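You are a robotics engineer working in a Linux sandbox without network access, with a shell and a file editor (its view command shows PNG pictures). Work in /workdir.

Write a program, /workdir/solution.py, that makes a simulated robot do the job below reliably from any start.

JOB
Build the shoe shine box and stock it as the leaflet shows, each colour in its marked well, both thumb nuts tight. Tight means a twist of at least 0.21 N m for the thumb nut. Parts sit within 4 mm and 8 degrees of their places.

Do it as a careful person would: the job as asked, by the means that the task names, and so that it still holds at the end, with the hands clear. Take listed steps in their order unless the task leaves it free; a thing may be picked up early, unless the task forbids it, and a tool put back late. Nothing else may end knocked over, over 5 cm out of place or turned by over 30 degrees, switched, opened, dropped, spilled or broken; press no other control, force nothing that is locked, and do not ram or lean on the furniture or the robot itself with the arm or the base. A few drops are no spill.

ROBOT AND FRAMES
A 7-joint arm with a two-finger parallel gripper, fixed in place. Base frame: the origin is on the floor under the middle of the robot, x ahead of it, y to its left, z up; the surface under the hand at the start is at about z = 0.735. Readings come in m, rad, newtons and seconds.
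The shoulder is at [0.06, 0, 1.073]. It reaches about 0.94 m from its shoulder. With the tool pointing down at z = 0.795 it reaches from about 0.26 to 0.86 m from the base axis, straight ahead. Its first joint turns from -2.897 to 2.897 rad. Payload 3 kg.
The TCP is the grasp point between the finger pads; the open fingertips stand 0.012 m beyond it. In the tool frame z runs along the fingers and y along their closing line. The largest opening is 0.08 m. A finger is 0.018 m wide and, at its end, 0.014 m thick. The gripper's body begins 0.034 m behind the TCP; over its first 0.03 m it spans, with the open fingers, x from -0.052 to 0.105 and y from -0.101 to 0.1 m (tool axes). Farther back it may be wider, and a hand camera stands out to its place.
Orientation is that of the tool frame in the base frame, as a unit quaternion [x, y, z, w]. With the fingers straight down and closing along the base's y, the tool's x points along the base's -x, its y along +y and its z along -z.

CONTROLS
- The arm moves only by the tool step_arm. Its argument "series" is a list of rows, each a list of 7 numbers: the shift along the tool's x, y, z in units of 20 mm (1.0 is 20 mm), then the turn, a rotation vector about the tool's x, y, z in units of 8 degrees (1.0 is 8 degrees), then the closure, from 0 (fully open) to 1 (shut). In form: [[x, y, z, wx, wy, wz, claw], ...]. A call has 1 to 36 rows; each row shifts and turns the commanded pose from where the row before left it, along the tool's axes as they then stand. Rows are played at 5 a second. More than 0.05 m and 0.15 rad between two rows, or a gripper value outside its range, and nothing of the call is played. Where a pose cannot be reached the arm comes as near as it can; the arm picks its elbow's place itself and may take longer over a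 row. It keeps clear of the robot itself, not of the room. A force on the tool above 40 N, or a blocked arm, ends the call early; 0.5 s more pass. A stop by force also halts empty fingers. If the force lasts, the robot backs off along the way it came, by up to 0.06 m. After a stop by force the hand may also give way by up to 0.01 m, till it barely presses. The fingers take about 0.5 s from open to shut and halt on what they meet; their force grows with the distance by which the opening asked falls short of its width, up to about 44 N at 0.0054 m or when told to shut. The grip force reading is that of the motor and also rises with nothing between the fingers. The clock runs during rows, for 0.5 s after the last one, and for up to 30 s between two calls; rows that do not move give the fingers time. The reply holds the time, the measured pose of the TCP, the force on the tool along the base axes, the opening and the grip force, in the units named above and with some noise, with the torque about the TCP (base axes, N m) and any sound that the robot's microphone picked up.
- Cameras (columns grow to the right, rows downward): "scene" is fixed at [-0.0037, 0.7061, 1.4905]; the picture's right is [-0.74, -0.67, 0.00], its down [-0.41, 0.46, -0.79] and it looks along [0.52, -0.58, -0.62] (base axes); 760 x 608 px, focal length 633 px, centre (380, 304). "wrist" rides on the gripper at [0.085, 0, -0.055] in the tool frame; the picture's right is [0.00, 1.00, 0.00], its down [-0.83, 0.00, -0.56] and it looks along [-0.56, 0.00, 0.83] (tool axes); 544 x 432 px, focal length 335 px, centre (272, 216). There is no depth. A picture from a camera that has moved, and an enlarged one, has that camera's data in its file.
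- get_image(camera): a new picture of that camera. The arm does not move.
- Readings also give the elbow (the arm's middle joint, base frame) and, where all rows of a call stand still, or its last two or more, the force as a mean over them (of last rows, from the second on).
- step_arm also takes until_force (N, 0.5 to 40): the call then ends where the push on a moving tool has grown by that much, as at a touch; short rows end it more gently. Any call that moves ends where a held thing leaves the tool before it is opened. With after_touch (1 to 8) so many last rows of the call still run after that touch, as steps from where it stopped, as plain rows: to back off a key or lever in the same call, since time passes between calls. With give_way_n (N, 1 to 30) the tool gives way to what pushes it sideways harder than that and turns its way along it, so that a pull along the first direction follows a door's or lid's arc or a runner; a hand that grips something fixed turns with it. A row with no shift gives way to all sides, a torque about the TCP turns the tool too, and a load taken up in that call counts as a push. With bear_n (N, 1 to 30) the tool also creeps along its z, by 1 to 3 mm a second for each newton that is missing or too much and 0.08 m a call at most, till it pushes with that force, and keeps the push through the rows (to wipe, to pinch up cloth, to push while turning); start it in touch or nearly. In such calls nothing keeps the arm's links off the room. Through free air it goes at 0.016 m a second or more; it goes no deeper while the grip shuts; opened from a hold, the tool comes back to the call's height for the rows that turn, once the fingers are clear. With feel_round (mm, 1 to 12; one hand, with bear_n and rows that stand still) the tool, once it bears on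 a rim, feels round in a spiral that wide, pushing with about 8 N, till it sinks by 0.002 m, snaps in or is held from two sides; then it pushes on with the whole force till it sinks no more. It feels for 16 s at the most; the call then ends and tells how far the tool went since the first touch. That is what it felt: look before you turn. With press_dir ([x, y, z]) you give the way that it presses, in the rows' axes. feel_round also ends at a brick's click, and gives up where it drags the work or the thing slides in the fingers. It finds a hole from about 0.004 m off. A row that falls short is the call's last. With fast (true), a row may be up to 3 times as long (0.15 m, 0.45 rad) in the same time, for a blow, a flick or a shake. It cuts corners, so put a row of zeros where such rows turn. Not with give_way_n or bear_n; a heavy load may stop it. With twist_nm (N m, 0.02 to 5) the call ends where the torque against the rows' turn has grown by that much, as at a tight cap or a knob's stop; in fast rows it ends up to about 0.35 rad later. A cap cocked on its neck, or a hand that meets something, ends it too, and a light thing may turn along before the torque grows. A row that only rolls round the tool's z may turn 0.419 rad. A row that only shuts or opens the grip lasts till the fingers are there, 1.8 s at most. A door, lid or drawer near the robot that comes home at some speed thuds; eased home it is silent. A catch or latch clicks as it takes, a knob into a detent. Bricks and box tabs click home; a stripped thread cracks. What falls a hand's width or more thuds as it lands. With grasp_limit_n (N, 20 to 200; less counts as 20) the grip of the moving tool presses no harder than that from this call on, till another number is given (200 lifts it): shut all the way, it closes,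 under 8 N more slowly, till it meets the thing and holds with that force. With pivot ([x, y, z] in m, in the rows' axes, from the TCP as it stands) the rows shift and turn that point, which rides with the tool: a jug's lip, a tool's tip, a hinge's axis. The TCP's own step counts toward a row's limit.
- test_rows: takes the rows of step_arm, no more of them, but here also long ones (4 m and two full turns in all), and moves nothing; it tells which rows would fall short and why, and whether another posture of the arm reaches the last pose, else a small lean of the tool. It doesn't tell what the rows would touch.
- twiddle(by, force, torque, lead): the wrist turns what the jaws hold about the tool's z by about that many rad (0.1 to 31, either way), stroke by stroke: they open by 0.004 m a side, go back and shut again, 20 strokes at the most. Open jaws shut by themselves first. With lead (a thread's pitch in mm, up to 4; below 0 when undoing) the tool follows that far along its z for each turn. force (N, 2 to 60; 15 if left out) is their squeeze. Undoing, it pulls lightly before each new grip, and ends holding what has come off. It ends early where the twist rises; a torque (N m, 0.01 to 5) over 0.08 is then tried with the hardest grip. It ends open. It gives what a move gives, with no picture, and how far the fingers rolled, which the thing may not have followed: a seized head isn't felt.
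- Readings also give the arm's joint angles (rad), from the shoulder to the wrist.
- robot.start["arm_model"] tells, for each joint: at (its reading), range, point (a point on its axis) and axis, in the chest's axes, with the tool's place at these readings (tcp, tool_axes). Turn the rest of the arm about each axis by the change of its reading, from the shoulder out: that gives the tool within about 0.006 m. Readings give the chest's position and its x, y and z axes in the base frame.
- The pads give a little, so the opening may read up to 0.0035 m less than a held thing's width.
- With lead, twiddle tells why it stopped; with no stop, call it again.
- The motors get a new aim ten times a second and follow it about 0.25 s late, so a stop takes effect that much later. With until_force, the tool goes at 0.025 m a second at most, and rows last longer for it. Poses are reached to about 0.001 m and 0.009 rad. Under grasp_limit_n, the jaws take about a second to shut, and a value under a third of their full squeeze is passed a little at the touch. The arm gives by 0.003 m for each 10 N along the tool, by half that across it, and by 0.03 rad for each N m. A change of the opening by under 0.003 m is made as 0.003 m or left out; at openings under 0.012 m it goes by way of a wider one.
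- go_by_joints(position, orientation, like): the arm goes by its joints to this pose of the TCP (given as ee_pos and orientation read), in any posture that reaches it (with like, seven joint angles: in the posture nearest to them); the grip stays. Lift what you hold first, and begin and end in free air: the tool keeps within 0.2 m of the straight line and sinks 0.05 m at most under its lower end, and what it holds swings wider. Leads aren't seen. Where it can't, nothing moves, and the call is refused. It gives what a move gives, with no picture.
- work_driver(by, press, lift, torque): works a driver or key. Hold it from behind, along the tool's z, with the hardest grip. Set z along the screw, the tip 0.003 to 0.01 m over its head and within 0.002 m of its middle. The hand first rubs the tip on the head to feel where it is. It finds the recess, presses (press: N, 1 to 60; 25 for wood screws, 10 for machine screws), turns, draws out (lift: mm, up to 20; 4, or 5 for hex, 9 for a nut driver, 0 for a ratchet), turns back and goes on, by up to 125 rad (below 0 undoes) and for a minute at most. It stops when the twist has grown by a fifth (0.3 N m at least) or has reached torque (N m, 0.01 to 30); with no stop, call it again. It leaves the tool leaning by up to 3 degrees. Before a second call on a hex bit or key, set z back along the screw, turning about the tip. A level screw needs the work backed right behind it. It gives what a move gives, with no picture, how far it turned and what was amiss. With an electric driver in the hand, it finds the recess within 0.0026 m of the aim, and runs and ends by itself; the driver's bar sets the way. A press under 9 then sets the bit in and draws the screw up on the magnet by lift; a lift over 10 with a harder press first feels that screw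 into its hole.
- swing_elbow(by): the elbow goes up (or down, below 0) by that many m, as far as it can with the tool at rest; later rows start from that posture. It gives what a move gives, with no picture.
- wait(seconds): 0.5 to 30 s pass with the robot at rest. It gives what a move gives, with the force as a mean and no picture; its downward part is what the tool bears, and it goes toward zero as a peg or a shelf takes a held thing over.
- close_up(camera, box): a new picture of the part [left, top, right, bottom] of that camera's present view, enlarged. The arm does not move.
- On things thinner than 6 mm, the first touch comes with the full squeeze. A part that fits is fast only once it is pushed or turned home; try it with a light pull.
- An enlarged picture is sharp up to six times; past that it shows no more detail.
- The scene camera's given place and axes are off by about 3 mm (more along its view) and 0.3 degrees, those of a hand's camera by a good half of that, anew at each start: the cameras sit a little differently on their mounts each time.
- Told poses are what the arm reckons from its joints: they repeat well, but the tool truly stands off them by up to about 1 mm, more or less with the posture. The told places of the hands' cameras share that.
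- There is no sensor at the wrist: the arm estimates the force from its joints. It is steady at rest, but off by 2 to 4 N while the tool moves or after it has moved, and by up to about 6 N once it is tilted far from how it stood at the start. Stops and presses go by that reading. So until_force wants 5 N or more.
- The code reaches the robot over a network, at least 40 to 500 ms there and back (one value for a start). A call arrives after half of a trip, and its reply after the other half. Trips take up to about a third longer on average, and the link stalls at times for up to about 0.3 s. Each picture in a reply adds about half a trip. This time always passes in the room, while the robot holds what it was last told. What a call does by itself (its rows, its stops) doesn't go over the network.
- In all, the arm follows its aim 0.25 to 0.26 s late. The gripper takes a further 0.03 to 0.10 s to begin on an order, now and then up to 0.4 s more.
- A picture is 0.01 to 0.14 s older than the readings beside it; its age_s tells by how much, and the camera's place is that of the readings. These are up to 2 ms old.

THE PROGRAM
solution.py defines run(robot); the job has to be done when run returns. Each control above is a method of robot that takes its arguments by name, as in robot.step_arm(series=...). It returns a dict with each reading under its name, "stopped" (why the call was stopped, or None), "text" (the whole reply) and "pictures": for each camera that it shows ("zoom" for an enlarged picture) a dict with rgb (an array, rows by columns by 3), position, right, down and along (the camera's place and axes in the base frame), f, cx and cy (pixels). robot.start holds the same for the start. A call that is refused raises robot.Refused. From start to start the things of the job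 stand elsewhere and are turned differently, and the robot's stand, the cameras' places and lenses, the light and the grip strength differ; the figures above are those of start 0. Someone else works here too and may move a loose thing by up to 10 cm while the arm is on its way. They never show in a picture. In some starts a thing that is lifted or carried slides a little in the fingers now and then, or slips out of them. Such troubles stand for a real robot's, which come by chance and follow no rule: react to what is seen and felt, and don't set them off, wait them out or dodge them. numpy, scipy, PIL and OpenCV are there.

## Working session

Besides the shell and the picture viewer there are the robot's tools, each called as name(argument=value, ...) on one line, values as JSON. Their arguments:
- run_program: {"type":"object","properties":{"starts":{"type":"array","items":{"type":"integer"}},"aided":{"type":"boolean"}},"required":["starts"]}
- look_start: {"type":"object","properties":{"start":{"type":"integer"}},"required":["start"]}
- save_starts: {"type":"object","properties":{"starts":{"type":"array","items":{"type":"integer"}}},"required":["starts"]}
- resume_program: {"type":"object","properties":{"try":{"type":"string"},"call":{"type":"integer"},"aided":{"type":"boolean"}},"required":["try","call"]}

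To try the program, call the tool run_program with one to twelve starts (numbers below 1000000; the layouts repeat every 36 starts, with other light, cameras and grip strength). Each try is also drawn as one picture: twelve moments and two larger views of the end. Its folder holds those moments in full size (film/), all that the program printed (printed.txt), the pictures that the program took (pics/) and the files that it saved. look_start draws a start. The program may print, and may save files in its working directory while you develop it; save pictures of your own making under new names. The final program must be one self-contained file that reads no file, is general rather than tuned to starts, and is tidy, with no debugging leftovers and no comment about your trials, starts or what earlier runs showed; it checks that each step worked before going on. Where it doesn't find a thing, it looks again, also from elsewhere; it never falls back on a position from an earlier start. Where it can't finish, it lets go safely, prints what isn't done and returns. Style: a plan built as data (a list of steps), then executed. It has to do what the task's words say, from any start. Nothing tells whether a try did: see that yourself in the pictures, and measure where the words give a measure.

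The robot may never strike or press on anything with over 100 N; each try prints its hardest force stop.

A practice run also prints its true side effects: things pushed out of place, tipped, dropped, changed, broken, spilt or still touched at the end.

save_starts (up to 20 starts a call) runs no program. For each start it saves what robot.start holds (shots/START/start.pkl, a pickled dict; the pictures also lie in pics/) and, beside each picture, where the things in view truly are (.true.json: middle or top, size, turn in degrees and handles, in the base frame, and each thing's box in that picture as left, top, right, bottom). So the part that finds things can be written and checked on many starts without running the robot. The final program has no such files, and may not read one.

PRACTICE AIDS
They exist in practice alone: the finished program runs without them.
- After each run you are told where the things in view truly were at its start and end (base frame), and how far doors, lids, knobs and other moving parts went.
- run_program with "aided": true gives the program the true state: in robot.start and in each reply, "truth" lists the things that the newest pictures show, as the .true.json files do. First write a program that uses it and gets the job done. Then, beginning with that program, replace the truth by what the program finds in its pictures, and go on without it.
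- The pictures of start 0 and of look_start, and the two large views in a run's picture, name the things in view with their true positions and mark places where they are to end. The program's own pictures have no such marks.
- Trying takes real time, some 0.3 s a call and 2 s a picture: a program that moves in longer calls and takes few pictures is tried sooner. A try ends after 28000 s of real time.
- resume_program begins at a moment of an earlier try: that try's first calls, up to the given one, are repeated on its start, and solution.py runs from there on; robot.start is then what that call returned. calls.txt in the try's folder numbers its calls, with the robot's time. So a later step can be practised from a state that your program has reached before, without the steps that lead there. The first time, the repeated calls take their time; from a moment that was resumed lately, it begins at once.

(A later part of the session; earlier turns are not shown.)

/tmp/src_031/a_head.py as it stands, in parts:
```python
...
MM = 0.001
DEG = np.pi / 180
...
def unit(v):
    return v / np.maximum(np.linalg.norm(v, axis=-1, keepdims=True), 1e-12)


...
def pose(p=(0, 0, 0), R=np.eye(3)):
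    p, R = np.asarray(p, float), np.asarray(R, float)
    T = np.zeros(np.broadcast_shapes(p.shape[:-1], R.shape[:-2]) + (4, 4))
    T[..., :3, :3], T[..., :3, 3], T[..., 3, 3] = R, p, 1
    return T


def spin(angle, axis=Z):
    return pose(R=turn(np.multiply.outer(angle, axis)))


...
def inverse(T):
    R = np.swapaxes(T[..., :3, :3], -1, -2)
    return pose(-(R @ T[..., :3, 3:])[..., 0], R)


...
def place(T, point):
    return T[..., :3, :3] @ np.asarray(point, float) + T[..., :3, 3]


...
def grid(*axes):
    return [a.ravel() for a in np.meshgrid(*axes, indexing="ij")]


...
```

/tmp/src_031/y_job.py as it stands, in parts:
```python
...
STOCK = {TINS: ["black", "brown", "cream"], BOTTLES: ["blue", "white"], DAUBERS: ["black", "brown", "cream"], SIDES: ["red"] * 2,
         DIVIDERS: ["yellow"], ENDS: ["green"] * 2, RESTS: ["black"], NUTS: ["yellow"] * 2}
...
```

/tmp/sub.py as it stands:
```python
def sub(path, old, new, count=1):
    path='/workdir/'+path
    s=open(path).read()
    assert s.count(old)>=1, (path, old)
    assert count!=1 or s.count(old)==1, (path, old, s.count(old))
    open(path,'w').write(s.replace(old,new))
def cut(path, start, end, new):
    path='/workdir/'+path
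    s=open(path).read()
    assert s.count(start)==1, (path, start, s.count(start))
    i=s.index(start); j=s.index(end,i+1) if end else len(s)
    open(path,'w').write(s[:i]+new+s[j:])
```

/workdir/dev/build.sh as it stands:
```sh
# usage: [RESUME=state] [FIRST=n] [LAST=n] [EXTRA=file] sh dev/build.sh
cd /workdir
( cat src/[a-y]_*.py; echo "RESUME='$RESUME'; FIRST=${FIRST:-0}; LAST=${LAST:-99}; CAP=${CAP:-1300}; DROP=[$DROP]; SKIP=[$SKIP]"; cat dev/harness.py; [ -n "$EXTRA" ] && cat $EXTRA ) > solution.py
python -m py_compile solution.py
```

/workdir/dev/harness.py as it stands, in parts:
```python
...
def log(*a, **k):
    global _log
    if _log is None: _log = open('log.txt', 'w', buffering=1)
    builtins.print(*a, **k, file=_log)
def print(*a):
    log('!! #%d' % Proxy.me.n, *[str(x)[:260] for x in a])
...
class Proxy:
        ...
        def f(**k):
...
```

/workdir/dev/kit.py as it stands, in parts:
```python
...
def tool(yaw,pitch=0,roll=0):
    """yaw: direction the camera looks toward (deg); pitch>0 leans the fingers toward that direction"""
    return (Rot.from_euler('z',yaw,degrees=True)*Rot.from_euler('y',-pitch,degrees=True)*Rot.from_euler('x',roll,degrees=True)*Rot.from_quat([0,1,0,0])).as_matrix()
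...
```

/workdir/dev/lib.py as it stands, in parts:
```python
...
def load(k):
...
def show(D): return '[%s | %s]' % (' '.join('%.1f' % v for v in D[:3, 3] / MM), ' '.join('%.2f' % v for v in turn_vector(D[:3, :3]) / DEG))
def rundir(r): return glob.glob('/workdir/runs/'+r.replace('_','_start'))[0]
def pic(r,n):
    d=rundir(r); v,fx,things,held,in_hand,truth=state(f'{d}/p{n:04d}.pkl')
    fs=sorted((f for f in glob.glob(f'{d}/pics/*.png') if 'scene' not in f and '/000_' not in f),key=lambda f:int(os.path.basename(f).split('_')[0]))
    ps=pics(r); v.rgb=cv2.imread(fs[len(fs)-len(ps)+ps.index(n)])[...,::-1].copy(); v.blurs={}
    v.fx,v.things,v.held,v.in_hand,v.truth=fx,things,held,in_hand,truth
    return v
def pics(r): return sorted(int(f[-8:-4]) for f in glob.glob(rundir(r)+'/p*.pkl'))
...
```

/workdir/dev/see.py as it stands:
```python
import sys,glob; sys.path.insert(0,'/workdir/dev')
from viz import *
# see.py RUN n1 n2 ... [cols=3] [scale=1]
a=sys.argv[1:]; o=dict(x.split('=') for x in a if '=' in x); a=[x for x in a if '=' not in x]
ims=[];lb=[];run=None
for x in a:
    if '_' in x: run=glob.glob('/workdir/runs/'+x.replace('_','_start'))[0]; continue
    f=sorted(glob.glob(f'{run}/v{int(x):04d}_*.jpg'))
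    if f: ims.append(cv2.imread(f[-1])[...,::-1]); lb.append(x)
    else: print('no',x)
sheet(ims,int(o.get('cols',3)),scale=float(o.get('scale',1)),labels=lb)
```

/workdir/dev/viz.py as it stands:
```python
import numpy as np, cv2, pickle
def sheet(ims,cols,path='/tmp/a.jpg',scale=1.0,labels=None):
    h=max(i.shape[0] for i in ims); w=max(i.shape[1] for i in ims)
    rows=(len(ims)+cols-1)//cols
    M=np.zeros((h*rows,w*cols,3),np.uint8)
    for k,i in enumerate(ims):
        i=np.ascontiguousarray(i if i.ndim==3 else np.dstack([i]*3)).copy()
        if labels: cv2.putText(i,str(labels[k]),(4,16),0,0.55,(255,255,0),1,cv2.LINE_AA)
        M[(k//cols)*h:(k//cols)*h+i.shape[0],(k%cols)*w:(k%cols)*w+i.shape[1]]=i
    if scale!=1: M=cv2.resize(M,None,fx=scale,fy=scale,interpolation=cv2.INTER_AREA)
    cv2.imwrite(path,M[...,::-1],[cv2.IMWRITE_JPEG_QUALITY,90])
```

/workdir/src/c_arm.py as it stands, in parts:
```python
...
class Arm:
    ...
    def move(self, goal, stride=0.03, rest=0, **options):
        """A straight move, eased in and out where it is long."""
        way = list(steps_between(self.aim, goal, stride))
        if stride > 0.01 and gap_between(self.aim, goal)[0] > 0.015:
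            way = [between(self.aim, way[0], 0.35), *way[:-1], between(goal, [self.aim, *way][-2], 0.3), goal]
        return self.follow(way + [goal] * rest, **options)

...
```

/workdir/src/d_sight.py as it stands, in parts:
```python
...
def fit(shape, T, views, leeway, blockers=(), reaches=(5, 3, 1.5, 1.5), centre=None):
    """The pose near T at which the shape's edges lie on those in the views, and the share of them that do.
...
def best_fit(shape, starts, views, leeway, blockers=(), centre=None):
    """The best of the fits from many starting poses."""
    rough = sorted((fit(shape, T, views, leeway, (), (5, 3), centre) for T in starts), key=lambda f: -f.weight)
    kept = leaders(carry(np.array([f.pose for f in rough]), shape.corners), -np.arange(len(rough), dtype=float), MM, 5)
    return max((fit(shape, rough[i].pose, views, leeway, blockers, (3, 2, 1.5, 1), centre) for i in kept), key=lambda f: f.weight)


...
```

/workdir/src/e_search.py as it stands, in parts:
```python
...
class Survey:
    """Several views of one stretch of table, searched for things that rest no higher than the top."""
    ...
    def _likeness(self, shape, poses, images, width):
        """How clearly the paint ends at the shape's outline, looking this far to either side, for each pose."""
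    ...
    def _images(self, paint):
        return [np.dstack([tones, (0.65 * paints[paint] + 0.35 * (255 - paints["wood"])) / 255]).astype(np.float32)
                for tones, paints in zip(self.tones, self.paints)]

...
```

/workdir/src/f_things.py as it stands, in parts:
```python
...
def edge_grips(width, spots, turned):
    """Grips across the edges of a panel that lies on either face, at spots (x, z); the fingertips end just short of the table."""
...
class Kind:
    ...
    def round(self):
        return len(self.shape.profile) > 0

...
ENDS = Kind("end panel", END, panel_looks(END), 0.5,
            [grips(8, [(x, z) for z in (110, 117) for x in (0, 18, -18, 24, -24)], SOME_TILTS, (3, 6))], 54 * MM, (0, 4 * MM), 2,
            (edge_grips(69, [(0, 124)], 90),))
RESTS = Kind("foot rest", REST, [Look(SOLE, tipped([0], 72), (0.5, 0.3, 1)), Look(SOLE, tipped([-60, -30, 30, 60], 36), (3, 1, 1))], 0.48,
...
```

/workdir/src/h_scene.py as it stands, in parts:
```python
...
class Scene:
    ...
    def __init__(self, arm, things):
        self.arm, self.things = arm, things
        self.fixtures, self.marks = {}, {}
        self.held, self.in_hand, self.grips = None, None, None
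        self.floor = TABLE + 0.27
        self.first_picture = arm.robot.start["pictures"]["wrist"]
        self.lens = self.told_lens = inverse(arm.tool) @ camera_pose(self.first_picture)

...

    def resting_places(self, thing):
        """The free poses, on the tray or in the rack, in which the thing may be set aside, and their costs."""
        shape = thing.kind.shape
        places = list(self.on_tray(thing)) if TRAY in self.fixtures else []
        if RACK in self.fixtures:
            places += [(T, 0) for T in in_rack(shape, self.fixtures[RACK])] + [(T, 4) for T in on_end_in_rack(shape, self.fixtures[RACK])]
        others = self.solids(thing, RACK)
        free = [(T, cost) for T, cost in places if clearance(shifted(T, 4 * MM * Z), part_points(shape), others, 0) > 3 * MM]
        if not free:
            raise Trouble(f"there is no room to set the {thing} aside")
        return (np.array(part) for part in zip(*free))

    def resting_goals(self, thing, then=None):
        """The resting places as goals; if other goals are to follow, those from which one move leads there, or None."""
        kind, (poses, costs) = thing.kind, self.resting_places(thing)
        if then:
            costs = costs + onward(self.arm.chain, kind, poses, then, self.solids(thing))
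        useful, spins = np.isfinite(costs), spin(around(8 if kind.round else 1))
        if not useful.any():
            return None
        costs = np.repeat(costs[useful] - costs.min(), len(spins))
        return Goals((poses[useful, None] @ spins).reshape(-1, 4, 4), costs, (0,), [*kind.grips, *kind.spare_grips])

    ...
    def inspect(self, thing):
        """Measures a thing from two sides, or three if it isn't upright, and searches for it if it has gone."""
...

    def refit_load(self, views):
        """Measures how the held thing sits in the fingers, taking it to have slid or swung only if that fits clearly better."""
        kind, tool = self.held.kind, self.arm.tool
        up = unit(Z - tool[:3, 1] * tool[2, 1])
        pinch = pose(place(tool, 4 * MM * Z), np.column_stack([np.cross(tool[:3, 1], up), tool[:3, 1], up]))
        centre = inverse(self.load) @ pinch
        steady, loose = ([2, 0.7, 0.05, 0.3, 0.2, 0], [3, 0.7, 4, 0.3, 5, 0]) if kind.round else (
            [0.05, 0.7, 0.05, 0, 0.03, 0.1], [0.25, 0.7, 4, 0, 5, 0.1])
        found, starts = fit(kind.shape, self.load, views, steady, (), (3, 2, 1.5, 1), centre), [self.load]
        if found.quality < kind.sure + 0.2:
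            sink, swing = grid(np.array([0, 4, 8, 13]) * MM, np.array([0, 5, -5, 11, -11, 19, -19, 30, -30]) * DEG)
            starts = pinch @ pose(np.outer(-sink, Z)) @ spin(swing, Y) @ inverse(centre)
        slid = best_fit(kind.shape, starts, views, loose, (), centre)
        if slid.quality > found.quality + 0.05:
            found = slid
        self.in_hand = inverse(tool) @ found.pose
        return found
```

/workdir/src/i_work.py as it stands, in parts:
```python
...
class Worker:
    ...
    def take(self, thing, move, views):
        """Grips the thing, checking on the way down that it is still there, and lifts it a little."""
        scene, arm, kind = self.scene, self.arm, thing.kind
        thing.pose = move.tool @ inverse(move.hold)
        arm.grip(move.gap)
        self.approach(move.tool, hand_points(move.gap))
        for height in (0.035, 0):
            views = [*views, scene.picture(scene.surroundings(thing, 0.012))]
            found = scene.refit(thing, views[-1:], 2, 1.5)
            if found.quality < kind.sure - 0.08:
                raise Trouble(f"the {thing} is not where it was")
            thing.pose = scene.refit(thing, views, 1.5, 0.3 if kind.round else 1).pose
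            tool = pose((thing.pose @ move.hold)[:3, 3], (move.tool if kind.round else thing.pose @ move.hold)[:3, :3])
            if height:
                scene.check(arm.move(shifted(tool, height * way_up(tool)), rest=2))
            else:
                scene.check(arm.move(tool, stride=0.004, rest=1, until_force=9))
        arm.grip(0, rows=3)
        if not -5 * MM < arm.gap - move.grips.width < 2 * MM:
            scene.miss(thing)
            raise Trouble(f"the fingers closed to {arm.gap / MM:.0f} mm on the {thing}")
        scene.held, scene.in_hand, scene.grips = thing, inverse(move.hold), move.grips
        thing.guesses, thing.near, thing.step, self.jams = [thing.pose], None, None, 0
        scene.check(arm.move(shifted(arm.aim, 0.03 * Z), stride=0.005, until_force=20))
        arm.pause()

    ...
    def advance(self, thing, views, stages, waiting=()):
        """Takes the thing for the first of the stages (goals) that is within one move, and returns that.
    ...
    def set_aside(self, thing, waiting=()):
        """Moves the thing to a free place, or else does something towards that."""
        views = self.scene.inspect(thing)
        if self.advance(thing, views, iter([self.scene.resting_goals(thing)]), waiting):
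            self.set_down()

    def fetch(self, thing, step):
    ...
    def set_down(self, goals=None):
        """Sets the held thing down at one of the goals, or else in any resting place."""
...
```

```bash
cd /workdir; for r in 23 30 27 37 34 28; do echo == $r; grep -n "load q" runs/032_start$r/log.txt | awk '{gsub(/[\[\]|]/,""); m=0; for(i=6;i<=11;i++){v=$i<0?-$i:$i; if(v>m)m=v}; if(m>2.5)print}' | head -8; done; python dev/see.py 032_23 521 032_30 493 032_27 573 032_37 572 032_34 522 032_28 411 cols=3
```

```text
== 23
322:   #521 load q0.70 n57 8.4 -0.2 0.7  -0.01 -4.40 0.19
323:   #527 load q0.83 n56 -7.6 0.1 0.4  0.01 4.40 -0.10
== 30
300:   #493 load q0.76 n58 6.8 -0.8 0.2  -0.00 -3.66 -0.05
301:   #499 load q0.82 n57 -6.7 -0.1 1.1  -0.00 3.61 -0.06
== 27
174:   #313 load q0.61 n95 -2.0 -0.5 3.0  -0.60 -1.48 0.00
339:   #573 load q0.68 n56 2.7 0.3 -2.5  0.00 -1.25 -0.03
341:   #579 load q0.82 n56 -3.4 -0.0 0.8  -0.00 1.65 -0.08
== 37
191:   #372 load q0.65 n56 4.3 -0.5 -1.6  -0.00 -3.36 0.02
330:   #572 load q0.78 n55 5.1 -0.4 -0.2  -0.00 -2.50 0.01
331:   #576 load q0.81 n54 -3.9 0.0 -1.0  0.00 1.93 0.02
== 34
251:   #418 load q0.64 n62 0.2 -0.0 -3.3  -0.00 -0.18 0.04
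265:   #434 load q0.74 n57 -9.2 -0.1 6.5  -0.03 12.25 -0.09
290:   #475 load q0.80 n33 0.2 0.4 -11.0  -0.00 -0.74 -0.04
320:   #522 load q0.73 n56 6.4 0.4 -2.0  0.00 -3.62 -0.02
378:   #657 load q0.81 n114 0.5 0.0 -2.8  -0.00 -2.57 -0.01
== 28
122:   #259 load q0.67 n103 5.2 0.1 -0.1  -0.17 -4.56 -0.01
222:   #411 load q0.52 n79 7.7 -0.0 -1.8  0.12 -5.53 0.01
```

View /tmp/a.jpg

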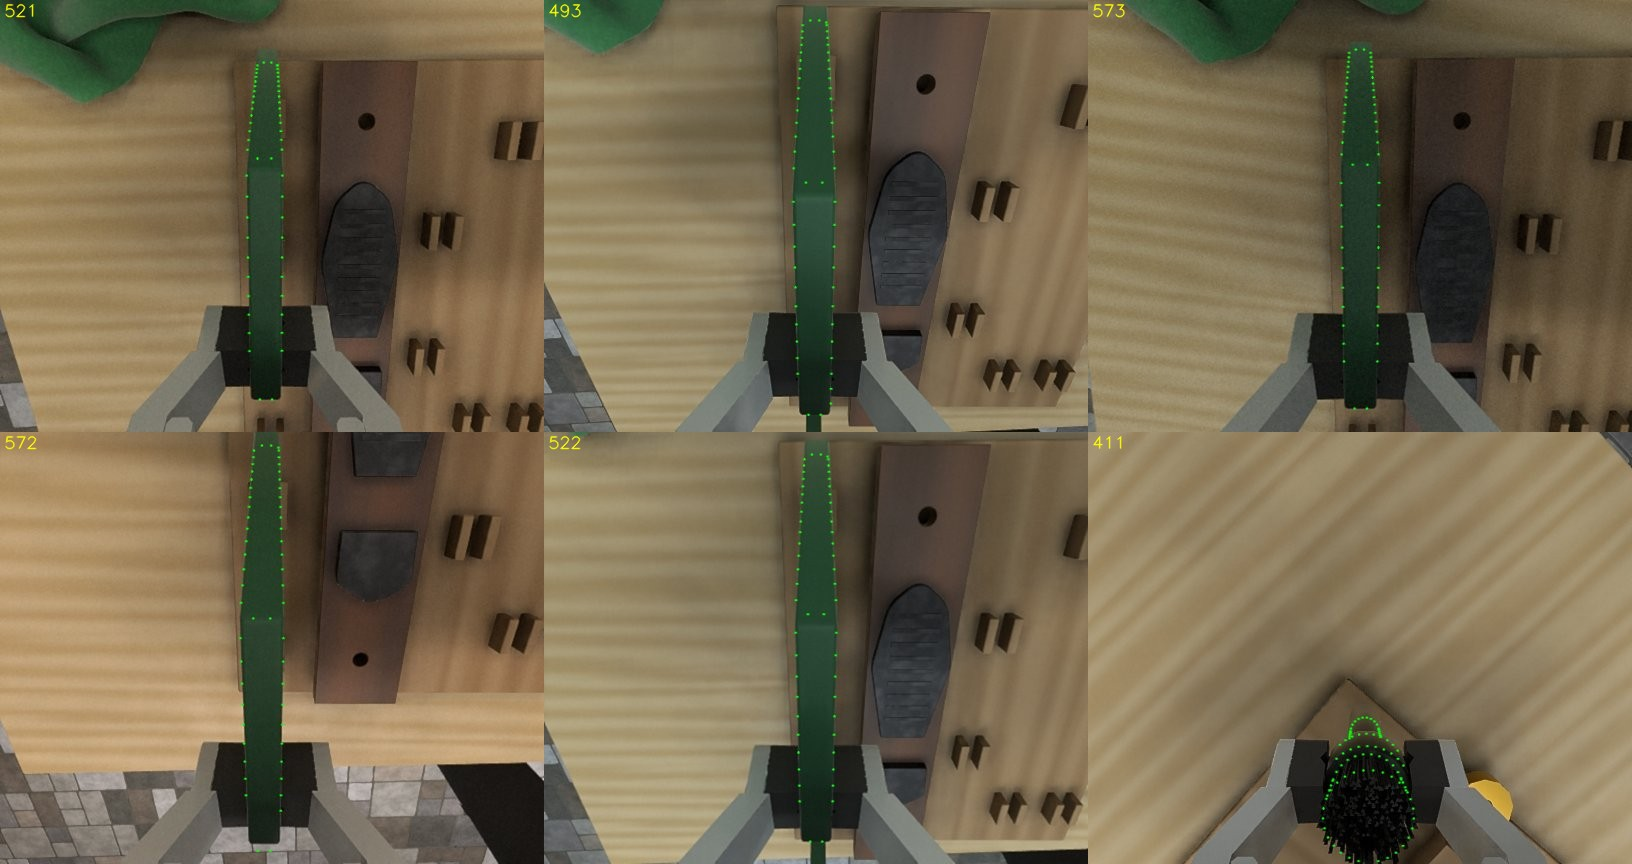

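```bash
cd /workdir; cat > /tmp/l1.py <<'E'
import sys; sys.path.insert(0,'/workdir/dev')
from lib import *
import re
rows=[]
for r in [23,30,27,37,34,28,22,26,31,32,35]:
    run=f'032_{r}'; L=open(rundir(run)+'/log.txt').read().split('\n'); nominal=None; ps=pics(run)
    for l in L:
        if ' gap ' in l and re.match(r'\s+#\d+ gap',l): nominal=None
        m=re.match(r'\s+#(\d+) load q',l)
        if not m: continue
        n=int(m[1]); n=max(p for p in ps if p<=n); v=pic(run,n)
        if nominal is None: nominal=v.in_hand
        name=v.held.kind.name.split()[-1]; c=place(v.tool@v.in_hand,v.held.kind.shape.middle)
        t=[t for t in v.truth or [] if name in t['name'] and np.linalg.norm(c-t['centre'])<.03]
        t=min(t,key=lambda t:np.linalg.norm(c-t['centre'])) if t else None
        rows.append(dict(run=run,n=n,kind=v.held.kind.name,paint=v.held.paint,nominal=nominal,before=v.in_hand,truth=None if t is None else place(inverse(v.tool),t['centre']),tilt=t and t.get('tilt')))
pickle.dump(rows,open('/tmp/loads.pkl','wb')); print(len(rows), sum(r['truth'] is not None for r in rows))
K={k.name:k for k in STOCK}
for r in rows:
    if r['truth'] is None: continue
    d=(r['truth']-place(r['nominal'],K[r['kind']].shape.middle))/MM
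    if np.linalg.norm(d)>2.5: print(r['run'],r['n'],r['paint'],r['kind'],d.round(1),r['tilt'])
E
python /tmp/l1.py | awk 'NR<70'
```

```text
766 766
032_30 245 brown dauber [-1.3 -0.1  2.4] 0
032_30 629 yellow thumb nut [ 1.5 -0.6  2. ] 29
032_30 633 yellow thumb nut [1.1 0.4 3.1] 1
032_30 634 yellow thumb nut [1.1 0.4 3.1] 1
032_30 636 yellow thumb nut [1.  0.3 2.3] 1
032_27 277 brown dauber [-1.6  0.   2.3] 1
032_27 278 brown dauber [-1.6  0.   2.3] 1
032_27 280 brown dauber [-2.3 -0.3  1.8] 0
032_37 372 cream dauber [ 2.6  0.2 -3.8] 86
032_37 378 cream dauber [ 2.3 -0.  -3.3] 2
032_37 379 cream dauber [ 2.3 -0.  -3.3] 2
032_37 381 cream dauber [ 2.3 -0.5 -3.8] 2
032_37 666 black foot rest [-2.1 -0.2 -1.6] 0
032_37 673 black foot rest [-1.8 -0.9 -1.9] 0
032_37 676 black foot rest [-2.   0.4 -1.8] 0
032_34 177 white bottle [-0.1  0.6 -2.8] 0
032_34 178 white bottle [-0.1  0.6 -2.9] 0
032_34 180 white bottle [-0.3 -1.3 -2.4] 0
032_34 418 red side panel [-1.5  0.8  3.4] 1
032_34 434 red side panel [ 1.4  1.1 -1.9] 11
032_34 441 red side panel [ 1.3  0.8 -2.7] 1
032_34 475 yellow divider [-2.7 -1.7 10. ] 0
032_34 479 yellow divider [-1.6 -1.  10.2] 1
032_34 480 yellow divider [-1.6 -1.  10.2] 1
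032_34 482 yellow divider [-1.6 -1.1 10.2] 1
032_34 653 black foot rest [-1.  -1.2 -2.4] 0
032_34 805 black foot rest [-1.5 -0.9 -1.9] 0
032_34 875 black foot rest [-1.9 -1.2 -1.6] 0
032_34 949 black foot rest [-1.7 -1.5 -1.7] 0
032_34 953 black foot rest [-2.3 -1.  -1.8] 0
032_34 1175 black foot rest [-2.3 -0.8 -2.7] 0
032_34 1212 black foot rest [-2.  -0.8 -1.5] 0
032_34 1249 black foot rest [-1.2 -1.  -2.3] 0
032_34 1253 black foot rest [-1.1 -0.9 -2.3] 0
032_34 1290 black foot rest [-1.6 -1.4 -1.6] 0
032_28 259 white bottle [-2.3 -0.5  1.6] 4
032_28 262 white bottle [-2.1  0.3  2.2] 1
032_28 263 white bottle [-2.1  0.3  2.2] 1
032_28 265 white bottle [-1.5 -0.   2.1] 1
032_28 268 white bottle [-1.6 -0.2  2. ] 1
032_28 434 black dauber [ 1.3 -0.3 -2.1] 5
032_31 192 black tin [0.5 0.4 2.7] 1
032_31 193 black tin [0.5 0.4 2.7] 1
032_31 195 black tin [0.3 0.3 6.9] 3
```

```bash
cd /workdir; cat > /tmp/l2.py <<'E'
import sys; sys.path.insert(0,'/workdir/dev')
from lib import *
rows=pickle.load(open('/tmp/loads.pkl','rb')); K={k.name:k for k in STOCK}
def hyp(kind,tool,load,views):
    up = unit(Z - tool[:3, 1] * tool[2, 1])
    pinch = pose(place(tool, 4 * MM * Z), np.column_stack([np.cross(tool[:3, 1], up), tool[:3, 1], up]))
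    centre = inverse(load) @ pinch
    steady, loose = ([2, 0.7, 0.05, 0.3, 0.2, 0], [3, 0.7, 4, 0.3, 5, 0]) if kind.round else ([0.05, 0.7, 0.05, 0, 0.03, 0.1], [0.25, 0.7, 4, 0, 5, 0.1])
    found, starts = fit(kind.shape, load, views, steady, (), (3, 2, 1.5, 1), centre), [load]
    if found.quality < kind.sure + 0.2:
        sink, swing = grid(np.array([0, 4, 8, 13]) * MM, np.array([0, 5, -5, 11, -11, 19, -19, 30, -30]) * DEG)
        starts = pinch @ pose(np.outer(-sink, Z)) @ spin(swing, Y) @ inverse(centre)
    return found,best_fit(kind.shape, starts, views, loose, (), centre)
if __name__=='__main__':
  sel={'032_23':[521,527],'032_30':[493,499],'032_27':[313,573,579],'032_37':[372,378,572,576],'032_34':[418,434,441,475,479,522],'032_28':[259,262,411,418,419,421,434],'032_31':[192,195]}
  for r in rows:
    if r['n'] not in sel.get(r['run'],[]): continue
    v=pic(r['run'],r['n']); k=K[r['kind']]; f,s=hyp(k,v.tool,v.tool@r['nominal'],[v])
    sv=Survey([v]); im=sv._images(r['paint']); lk=sv._likeness(k.plate if k.panel else k.shape,np.array([f.pose,s.pose]),im,1.2*MM)
    print(r['run'],r['n'],r['paint'],k.name[:6],'q %.2f/%d %.2f/%d'%(f.quality,f.count,s.quality,s.count),'like',lk,show(inverse(f.pose)@s.pose),'truth',((r['truth']-place(r['nominal'],k.shape.middle))/MM).round(1))
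E
python /tmp/l2.py
```

```text
032_23 521 green end pa q 0.62/56 0.70/57 like [0.577 0.561] [8.3 -0.0 0.8 | -0.01 -4.39 0.13] truth [-0.4 -0.7 -0.5]
032_23 527 green end pa q 0.75/56 0.83/56 like [0.565 0.567] [0.7 0.0 0.5 | -0.00 0.01 0.02] truth [ 0.   0.1 -0.4]
032_30 493 green end pa q 0.69/57 0.76/58 like [0.564 0.549] [6.8 -0.0 0.2 | -0.00 -3.66 -0.02] truth [-0.3 -0.4 -0.1]
032_30 499 green end pa q 0.79/57 0.82/57 like [0.548 0.548] [0.0 -0.0 0.9 | 0.00 -0.05 -0.03] truth [0.3 0.9 0.6]
032_27 313 cream dauber q 0.55/100 0.61/95 like [0.26  0.253] [-1.7 -0.1 3.0 | -0.34 -1.53 -0.00] truth [ 1.1 -1.1 -0.9]
032_27 573 green end pa q 0.60/56 0.68/56 like [0.562 0.557] [2.7 -0.1 -2.5 | 0.00 -1.25 0.06] truth [0.4 0.3 0.6]
032_27 579 green end pa q 0.77/56 0.82/56 like [0.557 0.568] [-0.8 -0.0 -1.7 | 0.00 0.38 -0.05] truth [-0.9 -0.3  0.9]
032_37 372 cream dauber q 0.60/42 0.65/56 like [0.241 0.088] [4.4 -0.2 -1.6 | -0.00 -3.63 -0.00] truth [ 2.6  0.2 -3.8]
032_37 378 cream dauber q 0.64/43 0.73/55 like [0.229 0.101] [5.1 -0.1 -1.8 | 0.15 -3.72 0.01] truth [ 2.3 -0.  -3.3]
032_37 572 green end pa q 0.71/52 0.78/55 like [0.547 0.54 ] [5.1 -0.0 -0.2 | -0.00 -2.50 -0.00] truth [ 1.5 -0.4 -0.7]
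032_37 576 green end pa q 0.78/52 0.81/54 like [0.541 0.537] [0.9 -0.0 -1.3 | -0.00 -0.49 0.01] truth [-0.4 -0.4 -0.1]
032_34 418 red side p q 0.50/59 0.64/61 like [0. 0.] [1.3 0.3 -4.6 | -0.00 -0.77 -0.03] truth [-1.5  0.8  3.4]
032_34 434 red side p q 0.45/60 0.73/62 like [0.    0.001] [-7.1 0.0 1.6 | -0.01 10.02 -0.10] truth [ 1.4  1.1 -1.9]
032_34 441 red side p q 0.42/60 0.70/62 like [0.    0.002] [-7.1 -0.0 1.7 | -0.04 10.01 -0.15] truth [ 1.3  0.8 -2.7]
032_34 475 yellow divide q 0.45/30 0.80/33 like [0.182 0.401] [0.2 0.8 -11.0 | -0.00 -0.74 -0.02] truth [-2.7 -1.7 10. ]
032_34 479 yellow divide q 0.50/30 0.83/33 like [0.168 0.379] [0.3 0.7 -10.6 | 0.00 -0.23 0.02] truth [-1.6 -1.  10.2]
032_34 522 green end pa q 0.63/54 0.73/56 like [0.561 0.55 ] [6.4 -0.0 -2.0 | 0.01 -3.62 0.08] truth [1.7 0.8 0.6]
032_28 259 white bottle q 0.50/111 0.67/103 like [0.323 0.317] [1.5 -0.0 -0.2 | -0.03 -4.26 -0.02] truth [-2.3 -0.5  1.6]
032_28 262 white bottle q 0.52/106 0.63/102 like [0.358 0.354] [1.6 0.1 -0.4 | 0.33 -4.27 0.02] truth [-2.1  0.3  2.2]
032_28 411 black dauber q 0.43/91 0.52/79 like [0.151 0.202] [7.4 0.4 -1.8 | 0.30 -5.54 -0.00] truth [-0.  -0.2 -0.2]
032_28 418 black dauber q 0.60/91 0.60/96 like [0.177 0.188] [1.4 0.1 -7.0 | 0.08 0.99 0.01] truth [ 0.6 -0.7 -0.5]
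032_28 419 black dauber q 0.60/91 0.60/95 like [0.175 0.184] [1.0 0.0 -5.1 | 0.06 0.79 0.01] truth [ 0.6 -0.7 -0.5]
032_28 421 black dauber q 0.51/91 0.55/94 like [0.158 0.178] [1.5 -0.2 -6.6 | 0.01 0.91 0.00] truth [ 0.8  0.2 -0.2]
032_28 434 black dauber q 0.60/88 0.60/91 like [0.149 0.181] [0.9 -0.1 -3.1 | -0.22 0.19 -0.02] truth [ 1.3 -0.3 -2.1]
032_31 192 black tin q 0.68/120 0.80/121 like [0.206 0.271] [1.5 -0.2 -2.1 | -0.52 0.71 -0.00] truth [0.5 0.4 2.7]
032_31 195 black tin q 0.27/119 0.80/123 like [0.112 0.227] [2.1 0.4 -5.7 | 1.14 0.47 0.00] truth [0.3 0.3 6.9]
```

```bash
cd /workdir; cp -r src /tmp/src_032; python - <<'E'
import sys; sys.path.insert(0,'/tmp')
from sub import *
cut('src/h_scene.py','    def refit_load(self, views):',None,'''    def refit_load(self, views):
        """Measures how the held thing sits in the fingers, taking it to have slid or swung only if that fits clearly better."""
        kind, tool = self.held.kind, self.arm.tool
        up = unit(Z - tool[:3, 1] * tool[2, 1])
        pinch = pose(place(tool, 4 * MM * Z), np.column_stack([np.cross(tool[:3, 1], up), tool[:3, 1], up]))
        steady, loose = ([2, 0.7, 0.05, 0.3, 0.2, 0], [3, 0.7, 4, 0.3, 5, 0]) if kind.round else (
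            [0.05, 0.7, 0.05, 0, 0.03, 0.1], [0.25, 0.7, 4, 0, 5, 0.1])
        fits = [fit(kind.shape, T, views, steady, (), (3, 2, 1.5, 1), inverse(T) @ pinch) for T in (tool @ self.as_taken, self.load)]
        found = max(fits, key=lambda f: f.quality)
        starts, centre = [found.pose], inverse(found.pose) @ pinch
        if found.quality < kind.sure + 0.2:
            sink, swing = grid(np.array([0, 4, 8, 13]) * MM, np.array([0, 5, -5, 11, -11, 19, -19, 30, -30]) * DEG)
            starts = pinch @ pose(np.outer(-sink, Z)) @ spin(swing, Y) @ inverse(centre)
        slid = best_fit(kind.shape, starts, views, loose, (), centre)
        if slid.quality > found.quality + (0.11 if kind.panel else 0.06):
            found = slid
        self.in_hand = inverse(tool) @ found.pose
        return found
''')
sub('src/h_scene.py','self.held, self.in_hand, self.grips = None, None, None','self.held = self.in_hand = self.as_taken = self.grips = None')
sub('src/i_work.py','scene.held, scene.in_hand, scene.grips = thing, inverse(move.hold), move.grips','scene.held, scene.grips = thing, move.grips\n        scene.in_hand = scene.as_taken = inverse(move.hold)')
sub('src/f_things.py',''' 54 * MM, (0, 4 * MM), 2,
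            (edge_grips(69, [(0, 124)], 90),))''',''' 54 * MM, (0, 4 * MM), 2)''')
E
LAST=9 sh dev/build.sh; python /tmp/lay.py 2 4 6 12 14 20 25 29 33 13 19 2>&1 | cut -c1-220 | head -40
```

```text
(no output)
```

```bash
cd /workdir; cat /tmp/lay.py; cat dev/viz.py; python - <<'E'
import json,glob
for k in range(36):
    T=[]
    for f in glob.glob(f'/workdir/shots/{k}/pics/*.true.json'):
        d=json.load(open(f)); d=d if isinstance(d,list) else d.get('things',d)
        T+=d
    s={(t['name'],t.get('tilt')) for t in T if t.get('tilt',0)>5}
    if s: print(k,s)
E
```

```text
import sys; sys.path.insert(0,'/workdir/dev')
from lib import *
import json
ims=[];lb=[]
for k in map(int,sys.argv[1:]):
    s=pickle.load(open(f'/workdir/shots/{k}/start.pkl','rb')); p=s['pictures']['scene']
    tr=json.load(open(glob.glob(f'/workdir/shots/{k}/pics/*scene*.true.json')[0]))
    tr=tr if isinstance(tr,list) else tr['things']
    b=[t for t in tr if t['name']=='shine box base'][0]
    v=View(p,pose(),0,camera_pose(p))
    ims.append(crop(v,np.array(b['centre'])-.05*Z,r=.33,n=480)); lb.append(str(k))
sheet(ims,3,labels=lb)
import numpy as np, cv2, pickle
def sheet(ims,cols,path='/tmp/a.jpg',scale=1.0,labels=None):
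    h=max(i.shape[0] for i in ims); w=max(i.shape[1] for i in ims)
    rows=(len(ims)+cols-1)//cols
    M=np.zeros((h*rows,w*cols,3),np.uint8)
    for k,i in enumerate(ims):
        i=np.ascontiguousarray(i if i.ndim==3 else np.dstack([i]*3)).copy()
        if labels: cv2.putText(i,str(labels[k]),(4,16),0,0.55,(255,255,0),1,cv2.LINE_AA)
        M[(k//cols)*h:(k//cols)*h+i.shape[0],(k%cols)*w:(k%cols)*w+i.shape[1]]=i
    if scale!=1: M=cv2.resize(M,None,fx=scale,fy=scale,interpolation=cv2.INTER_AREA)
    cv2.imwrite(path,M[...,::-1],[cv2.IMWRITE_JPEG_QUALITY,90])
0 {('thumb nut', 9)}
1 {('white bottle', 90), ('cream polish tin', 13), ('cream dauber', 85)}
2 {('black polish tin', 19)}
4 {('white bottle', 90)}
6 {('white bottle', 90)}
7 {('black polish tin', 19)}
8 {('thumb nut', 9), ('black polish tin', 16)}
10 {('brown polish tin', 15), ('thumb nut', 9), ('black polish tin', 23)}
11 {('brown dauber', 92), ('black polish tin', 17)}
12 {('blue bottle', 70)}
13 {('brown polish tin', 15), ('brown dauber', 87), ('red side panel', 90), ('black polish tin', 17)}
14 {('blue bottle', 74), ('black polish tin', 22)}
15 {('red side panel', 21), ('white bottle', 90)}
16 {('black polish tin', 16), ('cream polish tin', 20)}
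17 {('black polish tin', 14)}
19 {('blue bottle', 90), ('thumb nut', 8)}
20 {('white bottle', 90), ('black polish tin', 15)}
21 {('cream polish tin', 23), ('blue bottle', 86), ('cream dauber', 85)}
24 {('black dauber', 85), ('brown polish tin', 22), ('black polish tin', 16), ('blue bottle', 90)}
25 {('blue bottle', 90), ('brown polish tin', 19), ('white bottle', 78)}
26 {('brown dauber', 79)}
27 {('white bottle', 90)}
28 {('white bottle', 90)}
29 {('white bottle', 56)}
30 {('brown polish tin', 14), ('thumb nut', 32), ('black polish tin', 22)}
31 {('cream polish tin', 18), ('thumb nut', 8)}
33 {('black dauber', 85), ('brown polish tin', 17), ('cream polish tin', 21), ('blue bottle', 83)}
34 {('white bottle', 90)}
35 {('brown dauber', 93)}
```

```bash
cd /workdir; python - <<'E'
import sys; sys.path.insert(0,'/tmp')
from sub import *
sub('src/h_scene.py','''    def resting_places(self, thing):
        """The free poses, on the tray or in the rack, in which the thing may be set aside, and their costs."""
''','''    def resting_places(self, thing, away=0.0):
        """The free poses, on the tray or in the rack and this far away, in which the thing may be set aside, and their costs."""
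''')
sub('src/h_scene.py','''        if not free:
''','''        free = [(T, cost) for T, cost in free if np.linalg.norm(place(T, shape.middle) - thing.centre) >= away]
        if not free:
''')
sub('src/h_scene.py','''def resting_goals(self, thing, then=None):''','''def resting_goals(self, thing, then=None, away=0.0):''')
sub('src/h_scene.py','''self.resting_places(thing)
''','''self.resting_places(thing, away)
''')
sub('src/i_work.py','''        views = self.scene.inspect(thing)
        if self.advance(thing, views, iter([self.scene.resting_goals(thing)]), waiting):
            self.set_down()''','''        views = self.scene.inspect(thing)
        goals = self.advance(thing, views, iter([self.scene.resting_goals(thing, away=0.06)]), waiting)
        if goals:
            self.set_down(goals)''')
E
CAP=1150 sh dev/build.sh
```

```text
(no output)
```

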